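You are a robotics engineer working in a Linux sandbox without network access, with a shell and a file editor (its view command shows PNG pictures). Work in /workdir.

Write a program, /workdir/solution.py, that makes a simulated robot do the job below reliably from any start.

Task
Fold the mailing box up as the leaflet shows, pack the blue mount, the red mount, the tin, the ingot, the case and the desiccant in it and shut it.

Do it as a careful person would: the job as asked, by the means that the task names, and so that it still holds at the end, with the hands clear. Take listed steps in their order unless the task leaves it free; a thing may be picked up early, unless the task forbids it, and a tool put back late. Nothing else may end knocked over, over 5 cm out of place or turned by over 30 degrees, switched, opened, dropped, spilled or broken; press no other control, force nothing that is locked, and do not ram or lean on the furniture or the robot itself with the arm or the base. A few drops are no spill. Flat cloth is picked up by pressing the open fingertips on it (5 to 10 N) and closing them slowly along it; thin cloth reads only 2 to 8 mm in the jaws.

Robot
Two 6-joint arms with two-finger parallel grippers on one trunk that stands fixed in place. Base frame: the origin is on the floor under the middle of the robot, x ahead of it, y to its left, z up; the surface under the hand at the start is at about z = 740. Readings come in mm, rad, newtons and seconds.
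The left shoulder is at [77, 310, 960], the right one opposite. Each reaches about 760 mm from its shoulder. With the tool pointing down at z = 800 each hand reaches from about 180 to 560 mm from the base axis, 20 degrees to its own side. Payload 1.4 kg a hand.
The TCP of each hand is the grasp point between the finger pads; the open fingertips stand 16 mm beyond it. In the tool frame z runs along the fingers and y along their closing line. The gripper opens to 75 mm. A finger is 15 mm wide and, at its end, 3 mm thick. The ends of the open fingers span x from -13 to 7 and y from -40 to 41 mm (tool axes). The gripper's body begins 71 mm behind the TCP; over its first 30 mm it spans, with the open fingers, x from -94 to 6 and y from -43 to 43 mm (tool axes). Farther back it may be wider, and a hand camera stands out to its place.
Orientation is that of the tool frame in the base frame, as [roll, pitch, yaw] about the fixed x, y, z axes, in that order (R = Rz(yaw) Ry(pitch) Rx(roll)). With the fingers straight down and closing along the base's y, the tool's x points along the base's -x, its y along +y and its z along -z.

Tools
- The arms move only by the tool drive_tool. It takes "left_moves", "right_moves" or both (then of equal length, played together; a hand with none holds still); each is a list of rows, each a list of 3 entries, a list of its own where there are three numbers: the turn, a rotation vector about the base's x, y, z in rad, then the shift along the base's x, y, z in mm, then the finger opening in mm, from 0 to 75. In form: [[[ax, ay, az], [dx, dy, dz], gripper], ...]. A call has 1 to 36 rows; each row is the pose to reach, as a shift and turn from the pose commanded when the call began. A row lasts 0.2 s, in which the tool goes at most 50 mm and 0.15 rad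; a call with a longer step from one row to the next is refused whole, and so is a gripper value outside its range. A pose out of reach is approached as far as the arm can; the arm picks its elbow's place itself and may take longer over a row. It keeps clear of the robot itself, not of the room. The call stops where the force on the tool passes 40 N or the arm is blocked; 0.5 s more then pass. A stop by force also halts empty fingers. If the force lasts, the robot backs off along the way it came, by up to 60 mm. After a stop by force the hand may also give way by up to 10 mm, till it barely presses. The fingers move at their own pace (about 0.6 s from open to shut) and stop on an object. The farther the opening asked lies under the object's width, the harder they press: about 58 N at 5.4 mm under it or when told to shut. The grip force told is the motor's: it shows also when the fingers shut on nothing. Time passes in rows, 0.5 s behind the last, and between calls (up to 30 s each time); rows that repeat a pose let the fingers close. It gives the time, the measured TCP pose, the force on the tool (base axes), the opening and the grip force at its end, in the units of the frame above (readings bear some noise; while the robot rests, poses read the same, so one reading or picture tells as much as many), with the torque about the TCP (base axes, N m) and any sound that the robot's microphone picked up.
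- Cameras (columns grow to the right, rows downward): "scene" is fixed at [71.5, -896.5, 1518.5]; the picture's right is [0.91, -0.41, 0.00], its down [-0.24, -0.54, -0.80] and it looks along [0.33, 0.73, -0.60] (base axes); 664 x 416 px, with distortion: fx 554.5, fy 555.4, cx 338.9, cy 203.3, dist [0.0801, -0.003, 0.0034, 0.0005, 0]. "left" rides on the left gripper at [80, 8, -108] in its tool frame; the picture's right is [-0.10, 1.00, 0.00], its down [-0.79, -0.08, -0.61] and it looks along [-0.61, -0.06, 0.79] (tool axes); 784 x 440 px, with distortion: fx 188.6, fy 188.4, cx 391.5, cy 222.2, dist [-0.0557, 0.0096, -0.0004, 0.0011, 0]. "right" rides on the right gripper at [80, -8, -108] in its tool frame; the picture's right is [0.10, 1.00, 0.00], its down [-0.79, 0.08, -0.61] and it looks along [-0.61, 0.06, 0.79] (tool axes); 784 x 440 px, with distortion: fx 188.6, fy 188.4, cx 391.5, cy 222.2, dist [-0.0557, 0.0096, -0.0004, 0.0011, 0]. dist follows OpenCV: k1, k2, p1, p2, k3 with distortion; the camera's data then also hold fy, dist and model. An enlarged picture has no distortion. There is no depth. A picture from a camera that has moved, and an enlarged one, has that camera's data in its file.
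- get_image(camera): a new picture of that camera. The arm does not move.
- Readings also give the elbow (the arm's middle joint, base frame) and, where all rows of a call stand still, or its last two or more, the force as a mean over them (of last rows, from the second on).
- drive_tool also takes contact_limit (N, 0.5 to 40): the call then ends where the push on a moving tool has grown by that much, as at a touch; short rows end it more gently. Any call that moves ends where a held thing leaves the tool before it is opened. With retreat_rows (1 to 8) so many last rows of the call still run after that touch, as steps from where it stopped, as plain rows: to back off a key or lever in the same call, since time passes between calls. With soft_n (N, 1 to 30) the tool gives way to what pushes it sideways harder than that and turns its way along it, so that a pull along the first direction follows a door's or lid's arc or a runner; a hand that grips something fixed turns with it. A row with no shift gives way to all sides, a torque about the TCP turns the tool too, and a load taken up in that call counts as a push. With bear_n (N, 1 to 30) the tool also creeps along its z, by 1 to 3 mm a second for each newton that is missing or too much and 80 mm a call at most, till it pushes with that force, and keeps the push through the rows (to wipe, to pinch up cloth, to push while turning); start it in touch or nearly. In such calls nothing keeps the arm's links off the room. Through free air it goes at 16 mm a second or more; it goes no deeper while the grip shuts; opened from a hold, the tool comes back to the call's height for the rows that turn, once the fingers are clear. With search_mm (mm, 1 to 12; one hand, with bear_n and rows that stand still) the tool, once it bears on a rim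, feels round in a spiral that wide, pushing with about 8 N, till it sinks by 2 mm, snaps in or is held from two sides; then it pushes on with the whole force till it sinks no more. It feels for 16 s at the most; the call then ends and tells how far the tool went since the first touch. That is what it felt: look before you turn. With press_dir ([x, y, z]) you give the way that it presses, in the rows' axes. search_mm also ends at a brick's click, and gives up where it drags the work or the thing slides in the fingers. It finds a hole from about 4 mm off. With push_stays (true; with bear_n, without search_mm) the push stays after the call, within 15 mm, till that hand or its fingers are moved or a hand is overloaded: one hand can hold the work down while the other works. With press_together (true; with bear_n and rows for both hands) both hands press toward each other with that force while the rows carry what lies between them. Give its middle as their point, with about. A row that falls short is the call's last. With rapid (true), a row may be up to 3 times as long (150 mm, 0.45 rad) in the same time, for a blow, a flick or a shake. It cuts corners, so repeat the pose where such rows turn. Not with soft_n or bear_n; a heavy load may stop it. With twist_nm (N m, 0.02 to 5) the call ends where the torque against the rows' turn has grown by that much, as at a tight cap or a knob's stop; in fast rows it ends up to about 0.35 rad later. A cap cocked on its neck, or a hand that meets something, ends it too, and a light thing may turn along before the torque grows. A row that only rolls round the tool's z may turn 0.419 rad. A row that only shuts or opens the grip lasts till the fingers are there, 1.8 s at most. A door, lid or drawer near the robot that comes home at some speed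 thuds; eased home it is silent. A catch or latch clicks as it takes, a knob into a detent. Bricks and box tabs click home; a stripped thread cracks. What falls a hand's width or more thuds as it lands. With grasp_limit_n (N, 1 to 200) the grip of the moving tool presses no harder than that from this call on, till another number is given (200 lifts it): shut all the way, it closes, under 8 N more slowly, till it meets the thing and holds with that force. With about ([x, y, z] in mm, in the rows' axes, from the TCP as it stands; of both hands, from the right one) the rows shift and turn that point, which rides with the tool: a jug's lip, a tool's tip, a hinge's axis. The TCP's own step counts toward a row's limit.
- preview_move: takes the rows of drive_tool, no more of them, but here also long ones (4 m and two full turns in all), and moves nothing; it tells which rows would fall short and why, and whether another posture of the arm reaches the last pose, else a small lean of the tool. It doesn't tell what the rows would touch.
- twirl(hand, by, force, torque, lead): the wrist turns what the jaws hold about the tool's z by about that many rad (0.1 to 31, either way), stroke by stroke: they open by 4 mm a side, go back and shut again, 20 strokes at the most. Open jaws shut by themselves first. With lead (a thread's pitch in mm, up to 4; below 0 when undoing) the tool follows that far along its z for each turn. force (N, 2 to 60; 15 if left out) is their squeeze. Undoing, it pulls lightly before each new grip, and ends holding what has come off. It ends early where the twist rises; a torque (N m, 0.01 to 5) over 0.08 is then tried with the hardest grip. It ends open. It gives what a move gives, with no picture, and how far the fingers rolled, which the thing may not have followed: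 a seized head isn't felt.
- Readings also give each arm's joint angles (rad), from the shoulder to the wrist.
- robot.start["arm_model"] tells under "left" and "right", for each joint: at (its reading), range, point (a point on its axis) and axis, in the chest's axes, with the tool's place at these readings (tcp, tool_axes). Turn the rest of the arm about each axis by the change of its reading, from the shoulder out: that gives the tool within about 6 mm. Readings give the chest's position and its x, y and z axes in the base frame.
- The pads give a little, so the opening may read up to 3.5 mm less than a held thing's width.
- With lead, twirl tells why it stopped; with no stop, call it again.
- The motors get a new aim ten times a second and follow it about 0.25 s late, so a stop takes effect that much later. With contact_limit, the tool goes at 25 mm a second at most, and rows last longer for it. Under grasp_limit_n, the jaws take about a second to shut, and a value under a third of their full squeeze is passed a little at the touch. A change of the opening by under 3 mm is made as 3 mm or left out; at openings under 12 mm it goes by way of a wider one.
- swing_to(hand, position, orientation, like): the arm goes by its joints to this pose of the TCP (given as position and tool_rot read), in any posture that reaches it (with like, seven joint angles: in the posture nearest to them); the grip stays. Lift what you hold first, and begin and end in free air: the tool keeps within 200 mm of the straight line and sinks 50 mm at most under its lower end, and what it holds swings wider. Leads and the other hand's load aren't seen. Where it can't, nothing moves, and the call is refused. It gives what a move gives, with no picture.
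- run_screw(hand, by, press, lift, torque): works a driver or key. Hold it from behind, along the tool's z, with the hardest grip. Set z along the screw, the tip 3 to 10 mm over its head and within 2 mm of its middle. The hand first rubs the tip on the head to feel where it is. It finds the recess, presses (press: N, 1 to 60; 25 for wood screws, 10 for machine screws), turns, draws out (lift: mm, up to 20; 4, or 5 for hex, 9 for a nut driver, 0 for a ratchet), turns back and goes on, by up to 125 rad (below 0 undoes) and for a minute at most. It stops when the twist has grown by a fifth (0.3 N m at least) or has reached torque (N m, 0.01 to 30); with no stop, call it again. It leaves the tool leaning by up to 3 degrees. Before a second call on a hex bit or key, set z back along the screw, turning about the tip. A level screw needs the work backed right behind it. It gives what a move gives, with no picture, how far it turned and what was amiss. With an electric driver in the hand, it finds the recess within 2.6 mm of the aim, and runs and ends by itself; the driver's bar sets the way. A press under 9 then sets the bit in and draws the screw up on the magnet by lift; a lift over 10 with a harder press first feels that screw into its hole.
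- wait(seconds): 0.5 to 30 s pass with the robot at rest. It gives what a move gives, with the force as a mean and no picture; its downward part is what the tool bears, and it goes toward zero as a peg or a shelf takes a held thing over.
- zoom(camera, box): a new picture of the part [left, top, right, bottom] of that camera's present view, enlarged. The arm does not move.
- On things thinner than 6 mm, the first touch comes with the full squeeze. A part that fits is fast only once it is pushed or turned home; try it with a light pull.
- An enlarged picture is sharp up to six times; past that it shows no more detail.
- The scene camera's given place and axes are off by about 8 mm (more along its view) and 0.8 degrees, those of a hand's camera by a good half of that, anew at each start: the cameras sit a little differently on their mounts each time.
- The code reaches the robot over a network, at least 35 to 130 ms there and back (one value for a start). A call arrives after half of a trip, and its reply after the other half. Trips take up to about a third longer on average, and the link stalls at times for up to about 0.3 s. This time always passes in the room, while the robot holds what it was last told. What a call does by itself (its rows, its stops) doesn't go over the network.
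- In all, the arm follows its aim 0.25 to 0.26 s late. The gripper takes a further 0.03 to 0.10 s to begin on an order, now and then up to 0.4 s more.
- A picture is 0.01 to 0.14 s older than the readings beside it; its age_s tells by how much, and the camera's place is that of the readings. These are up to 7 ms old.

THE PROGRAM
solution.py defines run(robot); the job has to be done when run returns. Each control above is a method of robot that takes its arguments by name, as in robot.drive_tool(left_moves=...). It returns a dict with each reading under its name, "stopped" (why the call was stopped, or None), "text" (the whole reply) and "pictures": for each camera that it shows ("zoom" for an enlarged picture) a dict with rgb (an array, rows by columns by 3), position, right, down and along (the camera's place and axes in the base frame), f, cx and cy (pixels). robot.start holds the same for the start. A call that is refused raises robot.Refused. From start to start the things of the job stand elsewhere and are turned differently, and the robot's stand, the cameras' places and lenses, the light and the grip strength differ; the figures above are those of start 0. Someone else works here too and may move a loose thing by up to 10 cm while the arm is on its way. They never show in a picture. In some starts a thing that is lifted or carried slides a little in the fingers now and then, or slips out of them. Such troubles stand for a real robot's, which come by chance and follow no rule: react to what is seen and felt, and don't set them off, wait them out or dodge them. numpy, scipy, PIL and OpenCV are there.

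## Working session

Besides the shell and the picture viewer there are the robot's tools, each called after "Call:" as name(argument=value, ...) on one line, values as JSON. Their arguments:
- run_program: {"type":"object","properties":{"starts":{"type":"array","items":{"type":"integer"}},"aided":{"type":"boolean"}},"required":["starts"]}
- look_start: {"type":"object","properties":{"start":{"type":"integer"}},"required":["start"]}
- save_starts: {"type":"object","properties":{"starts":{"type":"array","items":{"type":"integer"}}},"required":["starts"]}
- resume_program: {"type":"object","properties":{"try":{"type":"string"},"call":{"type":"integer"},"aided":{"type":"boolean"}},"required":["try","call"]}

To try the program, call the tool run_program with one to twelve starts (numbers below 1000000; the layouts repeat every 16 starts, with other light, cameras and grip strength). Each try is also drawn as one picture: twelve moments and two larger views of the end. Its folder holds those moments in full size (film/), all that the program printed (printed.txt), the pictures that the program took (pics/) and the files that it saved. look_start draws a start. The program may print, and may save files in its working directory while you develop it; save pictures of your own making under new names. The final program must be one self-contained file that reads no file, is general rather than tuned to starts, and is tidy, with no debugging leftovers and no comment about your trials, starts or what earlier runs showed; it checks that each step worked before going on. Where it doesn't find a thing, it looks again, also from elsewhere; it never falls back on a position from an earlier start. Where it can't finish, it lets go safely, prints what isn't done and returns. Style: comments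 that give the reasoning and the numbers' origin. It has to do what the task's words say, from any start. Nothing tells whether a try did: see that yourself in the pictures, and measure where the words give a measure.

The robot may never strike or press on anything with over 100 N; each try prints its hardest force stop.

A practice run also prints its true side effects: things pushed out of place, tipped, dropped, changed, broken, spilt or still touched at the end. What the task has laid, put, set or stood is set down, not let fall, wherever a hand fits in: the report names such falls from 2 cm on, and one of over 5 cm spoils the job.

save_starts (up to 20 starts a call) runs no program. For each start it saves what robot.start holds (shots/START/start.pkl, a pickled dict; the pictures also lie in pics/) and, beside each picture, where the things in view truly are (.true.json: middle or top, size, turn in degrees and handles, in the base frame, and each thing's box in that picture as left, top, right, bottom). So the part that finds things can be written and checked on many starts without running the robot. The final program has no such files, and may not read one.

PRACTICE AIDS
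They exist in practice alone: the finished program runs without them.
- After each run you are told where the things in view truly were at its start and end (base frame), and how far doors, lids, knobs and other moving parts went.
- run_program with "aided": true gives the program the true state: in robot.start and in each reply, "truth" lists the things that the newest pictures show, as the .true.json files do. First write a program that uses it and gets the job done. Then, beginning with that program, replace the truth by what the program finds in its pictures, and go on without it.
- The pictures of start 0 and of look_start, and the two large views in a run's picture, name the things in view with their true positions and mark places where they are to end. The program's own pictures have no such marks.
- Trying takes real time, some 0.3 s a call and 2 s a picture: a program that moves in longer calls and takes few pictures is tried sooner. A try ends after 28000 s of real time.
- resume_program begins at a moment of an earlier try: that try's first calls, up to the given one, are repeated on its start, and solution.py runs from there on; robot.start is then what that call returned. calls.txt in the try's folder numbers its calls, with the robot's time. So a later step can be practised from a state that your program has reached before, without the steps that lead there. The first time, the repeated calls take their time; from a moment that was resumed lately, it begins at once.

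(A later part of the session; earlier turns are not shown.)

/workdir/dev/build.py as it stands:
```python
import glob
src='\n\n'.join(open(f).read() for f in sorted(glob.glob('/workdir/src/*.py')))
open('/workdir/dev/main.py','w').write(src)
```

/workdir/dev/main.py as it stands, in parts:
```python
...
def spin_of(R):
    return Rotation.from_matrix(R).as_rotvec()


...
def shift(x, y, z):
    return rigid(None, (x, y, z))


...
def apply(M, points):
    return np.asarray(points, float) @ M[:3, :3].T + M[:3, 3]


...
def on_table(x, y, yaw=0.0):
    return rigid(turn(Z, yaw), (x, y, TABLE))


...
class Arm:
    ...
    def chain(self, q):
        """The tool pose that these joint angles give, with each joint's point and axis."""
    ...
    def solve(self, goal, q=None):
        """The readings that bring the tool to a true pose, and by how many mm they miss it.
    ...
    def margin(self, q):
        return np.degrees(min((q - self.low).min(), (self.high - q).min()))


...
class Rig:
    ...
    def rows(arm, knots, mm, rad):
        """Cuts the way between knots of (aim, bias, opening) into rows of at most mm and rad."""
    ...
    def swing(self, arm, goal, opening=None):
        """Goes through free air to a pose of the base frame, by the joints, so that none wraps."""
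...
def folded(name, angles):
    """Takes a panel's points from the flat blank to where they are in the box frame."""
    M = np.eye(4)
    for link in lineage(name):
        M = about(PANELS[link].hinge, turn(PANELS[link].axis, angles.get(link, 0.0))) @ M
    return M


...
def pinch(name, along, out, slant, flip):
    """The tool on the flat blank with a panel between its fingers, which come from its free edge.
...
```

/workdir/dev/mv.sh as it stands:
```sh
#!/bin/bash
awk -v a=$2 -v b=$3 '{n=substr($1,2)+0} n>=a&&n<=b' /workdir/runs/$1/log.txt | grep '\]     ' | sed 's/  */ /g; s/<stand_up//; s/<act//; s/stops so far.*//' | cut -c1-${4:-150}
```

```bash
cd /workdir && for s in 113 116 118 120 121 126; do echo "== $s"; sed -n '/STEP gauge/,/STEP \(fold_wings\)/p' runs/090_start$s/log.txt | grep 'RAISE\|STEP\|FORK\|False' | sed 's/  */ /g; s/ cpu.*//; s/\[\([0-9]*\) [0-9]*s\]/\1/; s/STEP //; s/FORK.*) /F/' | cut -c1-150 | tr '\n' '|'; echo; done; for s in 116 126; do sed -n '/STEP fold_wings/,$p' runs/090_start$s/log.txt | grep 'RAISE\|STEP\|PLACED\|False\|TRANSFER' | sed 's/  */ /g; s/ cpu.*//; s/\[\([0-9]*\) [0-9]*s\]/\1/; s/STEP //; s/\(\.[0-9][0-9]\)[0-9]*/\1/g' | cut -c1-150 | tr '\n' '|'; echo; done
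```

```text
== 113
0 gauge|78 clear_way|106 RAISE row 6 (right hand): the held thing left the tool; the commanded pose is now the measured one swing:356 transfer:1209 g:58 clear_way:1268|108 TRANSFER tin False [ 304. -104. 740.]|128 fold_far_side|144 F14|159 F29|174 F39|197 fold_near_side|206 F14|222 F29|238 F37|274 fold_front_ears|314 crease_front_wall|338 fold_front_wall|357 RAISE right hand out of reach, approached as far as the arm can: row 1 (row 1: the arm can't take that pose from this posture; short by 0.0 mm and|388 RAISE right hand out of reach, approached as far as the arm can: row 1 (row 1: the arm can't take that pose from this posture; short by 0.0 mm and|408 fold_back_ears|448 fold_back_wall|471 fold_wings|
== 116
0 gauge|78 clear_way|140 fold_far_side|166 F14|181 F23|196 F34|211 F42|234 fold_near_side|243 F14|259 F23|275 F30|291 F37|327 fold_front_ears|367 crease_front_wall|391 fold_front_wall|427 fold_back_ears|467 fold_back_wall|490 fold_wings|
== 118
0 gauge|78 clear_way|154 fold_far_side|169 F14|184 F24|199 F35|234 fold_near_side|243 F14|259 F27|275 F35|291 F42|327 fold_front_ears|367 crease_front_wall|391 fold_front_wall|410 RAISE row 1 (right hand): the force on the tool passed its limit at 40 N (the readings are from after the stop); the commanded pose is now the mea|454 fold_back_ears|494 fold_back_wall|517 fold_wings|
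== 120
0 gauge|78 clear_way|118 RAISE the case is not in the fingers g:58 clear_way:1268 do:1854 run:92|120 TRANSFER case False [ 459. -118. 740.]|153 fold_far_side|179 F14|194 F25|209 F37|232 fold_near_side|241 F14|257 F23|273 F34|296 RAISE row 6 (left hand): the force on the tool passed its limit at 40 N (the readings are from after the stop); the commanded pose is now the meas|343 fold_front_ears|384 crease_front_wall|408 fold_front_wall|448 fold_back_ears|488 fold_back_wall|511 fold_wings|
== 121
0 gauge|78 clear_way|98 fold_far_side|124 F14|139 F25|154 F35|169 F43|193 fold_near_side|202 F14|218 F23|234 F35|270 fold_front_ears|310 crease_front_wall|334 fold_front_wall|353 RAISE row 2 (right hand): the force on the tool passed its limit at 40 N (the readings are from after the stop); the commanded pose is now the mea|397 fold_back_ears|437 fold_back_wall|460 fold_wings|
== 126
0 gauge|78 clear_way|112 fold_far_side|160 F14|175 F25|190 F37|213 fold_near_side|234 F14|250 F22|278 F36|306 F41|342 fold_front_ears|382 crease_front_wall|406 fold_front_wall|446 fold_back_ears|486 fold_back_wall|509 fold_wings|
490 fold_wings|590 fold_flap|611 pack|648 TRANSFER blue mount True [457. 92.6 743. ]|655 PLACED blue mount [51.6 42.2 3. ] 0.85 12.83|671 TRANSFER red mount True [404.3 91.6 743. ]|678 PLACED red mount [-0.4 42.3 3. ] 0.93 15.93|694 TRANSFER tin True [352.8 88.5 743. ]|701 PLACED tin [-52.4 38.7 3. ] 0.61 16.15|717 TRANSFER ingot True [457.1 22.4 743. ]|724 PLACED ingot [ 49. -26. 3.] 0.83 13.57|739 TRANSFER case True [ 418. -237. 740.]|756 TRANSFER case True [408.1 22.7 743. ]|763 PLACED case [ 1.9 -23.1 3. ] 0.88 6.19|779 TRANSFER desiccant True [355.3 18. 743. ]|786 PLACED desiccant [-50.8 -28.7 3. ] 0.96 15.43|786 shut|838 end|
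509 fold_wings|609 fold_flap|630 pack|667 TRANSFER blue mount True [454.4 90.4 743. ]|674 PLACED blue mount [52.4 43.4 3. ] 0.89 14.81|690 TRANSFER red mount True [402. 90.5 743. ]|697 PLACED red mount [-5.2 41. 3. ] 0.93 16.38|707 RAISE row 7 (right hand): the held thing left the tool; the commanded pose is now the measured one swing:356 transfer:1206 g:58 pack_item:1731|709 TRANSFER tin False [ 455. -266. 740.]|745 TRANSFER tin True [350.2 87.9 743. ]|752 PLACED tin [-47.2 46. 3. ] 0.55 13.60|768 TRANSFER ingot True [455.2 20.9 743. ]|775 PLACED ingot [ 51.6 -28. 3. ] 0.85 9.38|800 SPY False [('case', array([1., 3.]), 2)]|800 TRANSFER case False [609. -93. 740.]|834 TRANSFER case True [ 469. -138. 740.]|851 TRANSFER case True [405.6 22.4 743. ]|858 PLACED case [ 2.9 -24.2 3. ] 0.91 14.64|874 TRANSFER desiccant True [352.7 18.1 743. ]|881 PLACED desiccant [-49.3 -27.8 3. ] 0.96 17.08|881 shut|934 end|
```

```bash
cd /workdir && bash dev/mv.sh 090_start118 402 412 130; echo; bash dev/mv.sh 090_start121 350 354 130; echo; bash dev/mv.sh 090_start113 354 358 260; echo;  bash dev/mv.sh 090_start120 290 297 130; grep -A1 '^\[296 ' runs/090_start120/log.txt | grep -o 'measured one.*' | cut -c1-200;  bash dev/mv.sh 090_start120 113 119 130; grep 'SPY' runs/090_start120/log.txt | head -2
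```

```text
[402 683s] follow:1587<roll_front_wall r tip [ 3.1 -70.4 49.6] lag [ 2.8 0.8 -0.7] o 46.1 F [-0.6, -0.8, 4.0] m 24 
[403 684s] follow:1587<roll_front_wall r tip [ 0.7 -71.1 33.9] lag [ 0.7 0.9 -9.1] o 42.9 F [9.0, 8.7, 5.7] m 14 
[404 686s] follow:1587<roll_front_wall r tip [ 1. -73.4 19.2] lag [ 1. -0.4 -16.8] o 43.2 F [-2.8, -2.7, 5.6] m 18 
[405 688s] follow:1587<roll_front_wall r tip [ -0.6 -74.2 3.5] lag [ -0.5 1.3 -24.5] o 37.4 F [-2.8, -1.6, 4.4] m 22 
[406 690s] roll_front_wall:1604 r tip [ -2.3 -79.7 1.8] lag [-2.3 3.3 -4.2] o 8.6 F [-0.4, 0.0, 3.9] m 25 
[407 692s] roll_front_wall:1605 r tip [ -1.3 -83.8 16. ] lag [-1.3 -0.8 -4. ] o 25.6 F [13.1, 12.6, -2.6] m 22 
[408 694s] seat_tabs:1611 r tip [ -0.4 -81.4 16.5] lag [-0.4 1.6 -3.5] o 9.0 F [0.6, 1.6, -1.1] m 23 
[409 698s] seat_tabs:1612 r tip [ -1.5 -83. 15.5] lag [-1.5 0. 8.5] o 9.0 F [1.9, 2.3, 12.4] m 23 
[410 699s] seat_tabs:1613 r tip [ -5.4 -84.6 2.9] lag [-5.4 -1.6 -4.1] o 25.0 F [4.8, 5.2, 0.2] m 23 stopped in row 1 (right hand)
[411 699s] film {'fw': 89.5, 'wt': 78.7, 'iw': 100.3, 'nfe': 89.6, 'nbe': -7.0, 'ffe': 89.6, 'fbe': -11.9} [401.0, 141.0, 741.0] 1
[412 700s] let_go:880<repeat r tip [ -5.2 -84.5 2.1] lag [ 0.2 0.2 -0.8] o 25.0 F [1.6, 2.2, 0.6] m 23 

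[350 610s] roll_front_wall:1605 r tip [ -2.9 -83.2 15.3] lag [-2.9 -0.2 -4.7] o 25.8 F [-3.3, -5.1, -2.6] m 33 
[351 613s] seat_tabs:1611 r tip [ -1.7 -80.8 17.4] lag [-1.7 2.2 -2.6] o 8.9 F [-1.5, -0.1, -0.9] m 33 
[352 617s] seat_tabs:1612 r tip [ -0.9 -82. 14.4] lag [-0.9 1. 7.4] o 9.3 F [-2.2, 0.0, 11.7] m 34 
[353 618s] seat_tabs:1613 r tip [ -6. -84.6 3.8] lag [-6. -1.6 -3.2] o 25.3 F [1.5, 1.7, -0.2] m 34 stopped in row 2 (right hand):
[354 618s] film {'fw': 89.5, 'wt': 79.5, 'iw': 99.5, 'ns': 88.7, 'nfe': 89.6, 'nbe': -8.3, 'fs': 88.7, 'ffe': 89.6, 'fbe': -11.5} 

[354 597s] roll_front_wall:1605 r tip [ -2.4 -82.5 14.5] lag [-2.4 0.5 -5.5] o 25.8 F [4.4, 3.9, -1.5] m 37 
[355 599s] seat_tabs:1611 r tip [ -1.8 -81.4 17. ] lag [-1.8 1.7 -3. ] o 8.8 F [3.6, 2.9, 0.9] m 38 
[356 604s] seat_tabs:1612 r tip [ -2. -82.1 14. ] lag [-2. 0.9 7. ] o 8.8 F [1.7, 0.2, 12.2] m 38 
[357 605s] seat_tabs:1613 r tip [ -1.8 -81.9 15.6] lag [-1.8 1.1 8.6] o 24.9 F [1.5, 1.5, 0.2] m 38 right hand out of reach, approached as far as the arm can: row 1 (row 1: the arm can't take that pose from this posture; short by 0.0 mm and 0.105 rad)
[358 605s] film {'fw': 89.5, 'wt': 79.3, 'iw': 99.7, 'nfe': 89.6, 'ffe': 89.6, 'fbe': -11.6} [400.0, 138.0, 741.0] 0.0

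[290 463s] look:915<repeat l tip [ 85.4 21.8 126.4] lag [-1. -0.5 1.4] o 0.0 F [-10.6, 1.8, -0.9] m 43 
[293 467s] scoop:1411 l tip [-117.4 -37.6 76. ] lag [ 0.3 2.4 -1.8] o 57.9 F [5.2, -0.7, -0.3] m 44 
[294 468s] scoop:1411 l tip [-115.6 -38.7 47.1] lag [2.1 1.3 1.3] o 57.9 F [2.2, 0.5, 1.5] m 40 
[295 469s] scoop:1412 l tip [-122. -35.3 5.7] lag [-4.3 4.7 -1.1] o 57.9 F [0.4, 0.1, 2.9] m 37 
[296 471s] scoop:1417 l tip [-86.1 -45.4 37. ] lag [18.4 -5.4 9.8] o 2.1 F [1.2, -0.9, 0.1] m 41 stopped in row 6 (left hand): the
[297 471s] film {'ns': 84.2, 'fs': 84.6, 'ffe': -10.0} [464.0, 183.0, 742.0] 3.0
measured one stops so far: 1, the hardest at 40 N stopped in row 6 (left hand): the force on the tool passed its limit at 40 N (the readings are from after the stop); the commanded pose is now the mea
measured one move:327 clamp:1348 scoop:1417 stand_up:1440
[113 166s] spy:1167<transfer r tip [ 15.2 -375.3 76.1] lag [-4. 1.5 -2.8] o 74.7 F [4.2, 3.0, -1.0] m 0 
[116 168s] transfer:1195<clear_way r tip [ 462.1 -118.2 780.5] lag [4.1 0. 1.5] o 74.7 F [5.3, 0.9, -1.6] m 22 
[117 169s] transfer:1196<clear_way r tip [ 446.5 -124.8 746.1] lag [-11.6 -6.5 2.1] o 74.7 F [-13.2, -5.8, 1.4] m 25 
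[118 173s] transfer:1197<clear_way r tip [ 458.7 -119.1 744.1] lag [ 0.6 -0.8 0.1] o 0.0 F [-0.3, -0.1, -0.1] m 26 
[119 175s] transfer:1217<clear_way r tip [ 458.7 -119.1 744.1] lag [ 0.6 -0.8 0.1] o 74.7 F [-1.0, -1.2, 0.3] m 26 
[101 148s] SPY True [('red ', array([-16.,   4.]))]
[115 167s] SPY True [('case', array([-17.,   4.]), -1)]
```

```bash
cd /workdir && cat dev/cfg.py && cp dev/cfg.py tmp/cfg_all.py && cat > dev/cfg.py <<'E'
FILM=[];CAMS=[];TOL=0.3;NEXT='end'
def steps(m,S,first):
    import numpy as np,re
    def probe(job):
        rig,arm=job.rig,job.left
        def short(poses):
            q=None;rows=[];ms=[]
            for P in poses:
                q,miss=arm.solve(P,q);ms.append((round(miss),round(arm.margin(q))))
                C=arm.chain(q)[0];s=arm.command
                rows.append([m.spin_of(C[:3,:3]@s[:3,:3].T).tolist(),(C[:3,3]-s[:3,3]).tolist(),40.])
            t=rig.robot.preview_move(left_moves=rows)['text']
            return ms,re.findall(r'row (\d+)[^;]*?(body|posture|reach)[^;]*; short by ([\d.]+)',t) or t[:0]
        def poses(x,y,yaw,wall,grip):
            B=m.on_table(x,y,yaw)
            at=lambda a:B@m.folded('near wing',{'back wall':wall,'lid':-2,'near wing':a})@m.pinch('near wing',*grip)
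            return [at(0)@m.shift(0,0,-50),at(0),at(25),at(50),at(105)]
        rig.swing(arm,m.shift(0,0,100)@poses(430,70,0,30,(48,28,65,-1))[0],40)
        for wall in (25,35):
            for grip in ((48,28,65,-1),(48,28,80,-1),(48,28,90,-1)):
                for x,y in((375,70),(390,70),(405,70),(420,70),(390,20),(390,120)):
                    m.say('P',wall,grip[2],x,y,*short(poses(x,y,0,wall,grip)))
        m.say(rig.robot.preview_move(left_moves=[[[0,0,0],[-150,0,-50],40]])['text'][:600])
    return [probe]
E
python3 dev/build.py
```

```text
FILM=[]
TOL=8
NEXT='end'
CAMS=[]
def steps(m,S,first): return S[first:]
```

Call:
run_program(starts=[0], aided=true)

```text
start 0: the program ran to its end; ended at 5 s after 38 calls; force stops 0; side effects: none; picture: runs/091_start0/film.png
truly, at the start (base frame, mm): mailing box middle [472.0, 135.0, 741.0], turned -4.0 degrees; blue mount middle [483.0, -168.0, 749.0], turned -172.0 degrees; mailing box inside top [472.0, 136.0, 743.0], turned -4.0 degrees; red mount middle [461.0, -232.0, 749.0], turned -87.0 degrees; tin middle [357.0, -108.0, 750.0], turned 60.0 degrees; ingot middle [621.0, -52.0, 748.0], turned 140.0 degrees; case middle [346.0, -244.0, 749.0], turned -65.0 degrees; desiccant middle [504.0, -103.0, 751.0], turned 147.0 degrees; mailing box left lid wing middle [376.0, 361.0, 741.0], turned to 0.0 degrees (shut 90.0, open 0.0); mailing box lid flap middle [493.0, 451.0, 741.0], turned to 0.0 degrees (shut 90.0, open 0.0); mailing box lid middle [486.0, 351.0, 741.0], turned to 0.0 degrees (shut 90.0, open 0.0); mailing box left back ear middle [359.0, 253.0, 741.0], turned to 0.0 degrees (shut 90.0, open 0.0); mailing box inner wall middle [461.0, -30.0, 741.0], turned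 to 0.0 degrees (shut 90.0, open 0.0); mailing box left front ear middle [345.0, 30.0, 741.0], turned to -0.0 degrees (shut 90.0, open 0.0); mailing box wall top middle [463.0, -3.0, 741.0], turned to -0.0 degrees (shut 90.0, open 0.0); mailing box back wall middle [479.0, 245.0, 741.0], turned to -0.0 degrees (shut 90.0, open 0.0)
truly, at the end (base frame, mm): mailing box middle [472.0, 135.0, 741.0], turned -4.0 degrees; blue mount middle [483.0, -168.0, 749.0], turned -172.0 degrees; mailing box inside top [472.0, 136.0, 743.0], turned -4.0 degrees; red mount middle [461.0, -232.0, 749.0], turned -87.0 degrees; tin middle [357.0, -108.0, 750.0], turned 60.0 degrees; ingot middle [621.0, -52.0, 748.0], turned 140.0 degrees; case middle [346.0, -244.0, 749.0], turned -65.0 degrees; desiccant middle [504.0, -103.0, 751.0], turned 147.0 degrees; mailing box left lid wing middle [376.0, 361.0, 741.0], turned to 0.0 degrees (shut 90.0, open 0.0); mailing box left back ear middle [359.0, 253.0, 741.0], turned to 0.0 degrees (shut 90.0, open 0.0); mailing box lid middle [486.0, 351.0, 741.0], turned to 0.0 degrees (shut 90.0, open 0.0); mailing box lid flap middle [493.0, 451.0, 741.0], turned to 0.0 degrees (shut 90.0, open 0.0); mailing box back wall middle [479.0, 245.0, 741.0], turned to -0.0 degrees (shut 90.0, open 0.0); mailing box left side middle [352.0, 143.0, 741.0], turned to 0.0 degrees (shut 90.0, open 0.0); mailing box inner wall middle [461.0, -30.0, 741.0], turned to 0.0 degrees (shut 90.0, open 0.0); mailing box left front ear middle [345.0, 30.0, 741.0], turned to -0.0 degrees (shut 90.0, open 0.0)
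truly, parts that move: mailing box left lid wing turns from 90 (shut) to 0 (open) degrees: 0 at the start, 0 to 0 on the way, 0 at the end; mailing box lid flap turns from 90 (shut) to 0 (open) degrees: 0 at the start, 0 to 0 on the way, 0 at the end; mailing box lid turns from 90 (shut) to 0 (open) degrees: 0 at the start, 0 to 0 on the way, 0 at the end; mailing box left back ear turns from 90 (shut) to 0 (open) degrees: 0 at the start, 0 to 0 on the way, 0 at the end; mailing box inner wall turns from 90 (shut) to 0 (open) degrees: 0 at the start, 0 to 0 on the way, 0 at the end; mailing box left front ear turns from 90 (shut) to 0 (open) degrees: -0 at the start, -0 to -0 on the way, -0 at the end; mailing box wall top turns from 90 (shut) to 0 (open) degrees: -0 at the start, -0 to -0 on the way, -0 at the end; mailing box back wall turns from 90 (shut) to 0 (open) degrees: -0 at the start, -0 to -0 on the way, -0 at the end
```

```bash
cd /workdir && cut -d']' -f2- runs/091*/log.txt | tr -d "'" | cut -c1-300 | head -50
```

```text
 STEP probe cpu 0
     probe:18<do l tip [289.8 351.8 946.1] lag [ 1.4  0.2 -1. ] o 40.0 F [-0.5, -6.2, 0.2] m 4 
 P 25 65 375 70 [(0, 16), (0, 29), (0, 35), (0, 41), (0, 25)] [(1, body, 17.0)]
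 P 25 65 390 70 [(0, 16), (0, 27), (0, 34), (0, 43), (0, 24)] [(1, body, 16.0)]
 P 25 65 405 70 [(0, 17), (0, 26), (0, 33), (0, 42), (0, 24)] [(1, body, 16.0)]
 P 25 65 420 70 [(0, 18), (0, 24), (0, 32), (0, 42), (0, 23)] [(1, body, 15.0)]
 P 25 65 390 20 [(0, 29), (0, 22), (0, 31), (0, 33), (0, 32)] [(1, body, 21.0)]
 P 25 65 390 120 [(0, 6), (0, 19), (0, 30), (0, 32), (0, 17)] [(3, body, 14.0)]
 P 25 80 375 70 [(0, 7), (0, 19), (0, 23), (0, 25), (0, 19)] [(2, body, 19.0)]
 P 25 80 390 70 [(0, 6), (0, 19), (0, 23), (0, 24), (0, 19)] [(2, body, 19.0)]
 P 25 80 405 70 [(0, 6), (0, 18), (0, 23), (0, 24), (0, 18)] [(2, body, 10.0)]
 P 25 80 420 70 [(0, 5), (0, 18), (0, 22), (0, 24), (0, 17)] 
 P 25 80 390 20 [(0, 17), (0, 29), (0, 32), (0, 36), (0, 28)] [(1, body, 7.0)]
 P 25 80 390 120 [(6, 1), (0, 8), (0, 12), (0, 14), (0, 10)] 
 P 25 90 375 70 [(1, 1), (0, 12), (0, 12), (0, 13), (0, 14)] 
 P 25 90 390 70 [(2, 1), (0, 11), (0, 11), (0, 12), (0, 13)] 
 P 25 90 405 70 [(4, 1), (0, 10), (0, 10), (0, 11), (0, 12)] 
 P 25 90 420 70 [(5, 1), (0, 8), (0, 9), (0, 9), (0, 11)] 
 P 25 90 390 20 [(0, 9), (0, 21), (0, 22), (0, 22), (0, 23)] 
 P 25 90 390 120 [(15, 1), (0, 1), (0, 2), (0, 2), (0, 3)] 
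 P 35 65 375 70 [(0, 22), (0, 32), (0, 33), (0, 35), (0, 26)] 
 P 35 65 390 70 [(0, 23), (0, 31), (0, 35), (0, 38), (0, 26)] 
 P 35 65 405 70 [(0, 25), (0, 30), (0, 37), (0, 40), (0, 26)] 
 P 35 65 420 70 [(0, 27), (0, 29), (0, 39), (0, 43), (0, 25)] 
 P 35 65 390 20 [(0, 31), (0, 26), (0, 25), (0, 30), (0, 32)] 
 P 35 65 390 120 [(0, 14), (0, 29), (0, 37), (0, 37), (0, 20)] 
 P 35 80 375 70 [(0, 13), (0, 27), (0, 30), (0, 31), (0, 24)] 
 P 35 80 390 70 [(0, 13), (0, 28), (0, 31), (0, 31), (0, 24)] 
 P 35 80 405 70 [(0, 14), (0, 28), (0, 31), (0, 31), (0, 23)] 
 P 35 80 420 70 [(0, 14), (0, 28), (0, 31), (0, 31), (0, 23)] 
 P 35 80 390 20 [(0, 23), (0, 33), (0, 37), (0, 41), (0, 32)] 
 P 35 80 390 120 [(0, 4), (0, 17), (0, 20), (0, 21), (0, 16)] 
 P 35 90 375 70 [(0, 7), (0, 19), (0, 20), (0, 20), (0, 21)] 
 P 35 90 390 70 [(0, 6), (0, 19), (0, 19), (0, 20), (0, 20)] 
 P 35 90 405 70 [(0, 6), (0, 18), (0, 19), (0, 19), (0, 20)] 
 P 35 90 420 70 [(0, 5), (0, 18), (0, 18), (0, 18), (0, 19)] 
 P 35 90 390 20 [(0, 15), (0, 30), (0, 30), (0, 30), (0, 31)] 
 P 35 90 390 120 [(4, 1), (0, 10), (0, 10), (0, 11), (0, 11)] 
 every row is in reach
 STEP end cpu 1
 DONE
```

```bash
cd /workdir && cat > dev/cfg.py <<'E'
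FILM=[];CAMS=[];TOL=0.3;NEXT='end'
def steps(m,S,first):
    import numpy as np,re
    def probe(job):
        rig,arm=job.rig,job.left
        def short(poses):
            q=None;rows=[];ms=[]
            for P in poses:
                q,miss=arm.solve(P,q);ms.append(round(arm.margin(q)))
                C=arm.chain(q)[0];s=arm.command
                rows.append([m.spin_of(C[:3,:3]@s[:3,:3].T).tolist(),(C[:3,3]-s[:3,3]).tolist(),40.])
            t=rig.robot.preview_move(left_moves=rows)['text']
            return ms,re.findall(r'row (\d+)[^;]*?body',t)
        def poses(x,y,yaw,wall,lift,first,grip,dz):
            B=m.shift(0,0,-dz)@m.on_table(x,y,yaw)
            at=lambda a,l=lift:B@m.folded('near wing',{'back wall':wall+l,'lid':-2,'near wing':a})@m.pinch('near wing',*grip)
            over=m.shift(*0.7*(m.apply(at(0,0),m.TIP)-m.apply(at(first),m.TIP)))@at(first)
            return [m.shift(0,0,50)@over@m.shift(0,0,-50),over@m.shift(0,0,-50),over,at(first),at(45),at(70),at(105)]
        rig.swing(arm,poses(430,70,0,30,0,30,(48,28,65,-1),-60)[0],40)
        for lift,first in ((0,0),(0,20),(0,32),(7,20),(7,32)):
            for x,y,yaw in((405,70,0),(420,70,0),(405,40,0),(410,70,-5)):
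                for dz in range(-30,61,15):
                    ms,hit=short(poses(x,y,yaw,25,lift,first,(48,28,65,-1),dz))
                    if dz==0: m0=ms
                    if hit: break
                m.say('P',lift,first,x,y,yaw,'hit at',dz,hit[:1],min(ms))
    return [probe]
E
```

```text
(no output)
```

Call:
run_program(starts=[0])

```text
start 0: the program ran to its end; ended at 10 s after 95 calls; force stops 0; side effects: none; picture: runs/092_start0/film.png
truly, at the start (base frame, mm): mailing box middle [472.0, 135.0, 741.0], turned -4.0 degrees; blue mount middle [483.0, -168.0, 749.0], turned -172.0 degrees; mailing box inside top [472.0, 136.0, 743.0], turned -4.0 degrees; red mount middle [461.0, -232.0, 749.0], turned -87.0 degrees; tin middle [357.0, -108.0, 750.0], turned 60.0 degrees; ingot middle [621.0, -52.0, 748.0], turned 140.0 degrees; case middle [346.0, -244.0, 749.0], turned -65.0 degrees; desiccant middle [504.0, -103.0, 751.0], turned 147.0 degrees; mailing box left lid wing middle [376.0, 361.0, 741.0], turned to 0.0 degrees (shut 90.0, open 0.0); mailing box lid flap middle [493.0, 451.0, 741.0], turned to 0.0 degrees (shut 90.0, open 0.0); mailing box lid middle [486.0, 351.0, 741.0], turned to 0.0 degrees (shut 90.0, open 0.0); mailing box left back ear middle [359.0, 253.0, 741.0], turned to 0.0 degrees (shut 90.0, open 0.0); mailing box inner wall middle [461.0, -30.0, 741.0], turned to 0.0 degrees (shut 90.0, open 0.0); mailing box left front ear middle [345.0, 30.0, 741.0], turned to -0.0 degrees (shut 90.0, open 0.0); mailing box wall top middle [463.0, -3.0, 741.0], turned to -0.0 degrees (shut 90.0, open 0.0); mailing box back wall middle [479.0, 245.0, 741.0], turned to -0.0 degrees (shut 90.0, open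 0.0)
truly, at the end (base frame, mm): mailing box middle [472.0, 135.0, 741.0], turned -4.0 degrees; blue mount middle [483.0, -168.0, 749.0], turned -172.0 degrees; mailing box inside top [472.0, 136.0, 743.0], turned -4.0 degrees; red mount middle [461.0, -232.0, 749.0], turned -87.0 degrees; tin middle [357.0, -108.0, 750.0], turned 60.0 degrees; ingot middle [621.0, -52.0, 748.0], turned 140.0 degrees; case middle [346.0, -244.0, 749.0], turned -65.0 degrees; desiccant middle [504.0, -103.0, 751.0], turned 147.0 degrees; mailing box left lid wing middle [376.0, 361.0, 741.0], turned to 0.0 degrees (shut 90.0, open 0.0); mailing box left back ear middle [359.0, 253.0, 741.0], turned to 0.0 degrees (shut 90.0, open 0.0); mailing box lid middle [486.0, 351.0, 741.0], turned to 0.0 degrees (shut 90.0, open 0.0); mailing box inner wall middle [461.0, -30.0, 741.0], turned to 0.0 degrees (shut 90.0, open 0.0); mailing box back wall middle [479.0, 245.0, 741.0], turned to -0.0 degrees (shut 90.0, open 0.0); mailing box left side middle [352.0, 143.0, 741.0], turned to 0.0 degrees (shut 90.0, open 0.0); mailing box lid flap middle [493.0, 451.0, 741.0], turned to 0.0 degrees (shut 90.0, open 0.0); mailing box left front ear middle [345.0, 30.0, 741.0], turned to -0.0 degrees (shut 90.0, open 0.0)
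truly, parts that move: mailing box left lid wing turns from 90 (shut) to 0 (open) degrees: 0 at the start, 0 to 0 on the way, 0 at the end; mailing box lid flap turns from 90 (shut) to 0 (open) degrees: 0 at the start, 0 to 0 on the way, 0 at the end; mailing box lid turns from 90 (shut) to 0 (open) degrees: 0 at the start, 0 to 0 on the way, 0 at the end; mailing box left back ear turns from 90 (shut) to 0 (open) degrees: 0 at the start, 0 to 0 on the way, 0 at the end; mailing box inner wall turns from 90 (shut) to 0 (open) degrees: 0 at the start, 0 to 0 on the way, 0 at the end; mailing box left front ear turns from 90 (shut) to 0 (open) degrees: -0 at the start, -0 to -0 on the way, -0 at the end; mailing box wall top turns from 90 (shut) to 0 (open) degrees: -0 at the start, -0 to -0 on the way, -0 at the end; mailing box back wall turns from 90 (shut) to 0 (open) degrees: -0 at the start, -0 to -0 on the way, -0 at the end
```

```bash
cd /workdir && cut -d']' -f2- runs/092*/log.txt | tr -d "'" | cut -c1-300 | head -50
```

```text
 STEP probe cpu 0
     probe:19<do l tip [293.7 344.  969.3] lag [ 1.3 -0.6 -0.8] o 40.0 F [3.3, 6.4, 1.4] m 10 
 P 0 0 405 70 0 hit at -30 [3] 2
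 P 0 0 420 70 0 hit at -30 [3] 3
 P 0 0 405 40 0 hit at -30 [3] 8
 P 0 0 410 70 -5 hit at -15 [3] 1
 P 0 20 405 70 0 hit at 15 [3] 19
 P 0 20 420 70 0 hit at 15 [3] 21
 P 0 20 405 40 0 hit at 15 [3] 26
 P 0 20 410 70 -5 hit at 30 [3] 17
 P 0 32 405 70 0 hit at 45 [3] 28
 P 0 32 420 70 0 hit at 45 [3] 29
 P 0 32 405 40 0 hit at 45 [3] 34
 P 0 32 410 70 -5 hit at 60 [] 26
 P 7 20 405 70 0 hit at 30 [3] 28
 P 7 20 420 70 0 hit at 30 [3] 29
 P 7 20 405 40 0 hit at 30 [3] 31
 P 7 20 410 70 -5 hit at 45 [3] 27
 P 7 32 405 70 0 hit at 45 [3] 33
 P 7 32 420 70 0 hit at 60 [3] 36
 P 7 32 405 40 0 hit at 45 [3] 31
 P 7 32 410 70 -5 hit at 60 [] 31
 STEP end cpu 2
 DONE
```

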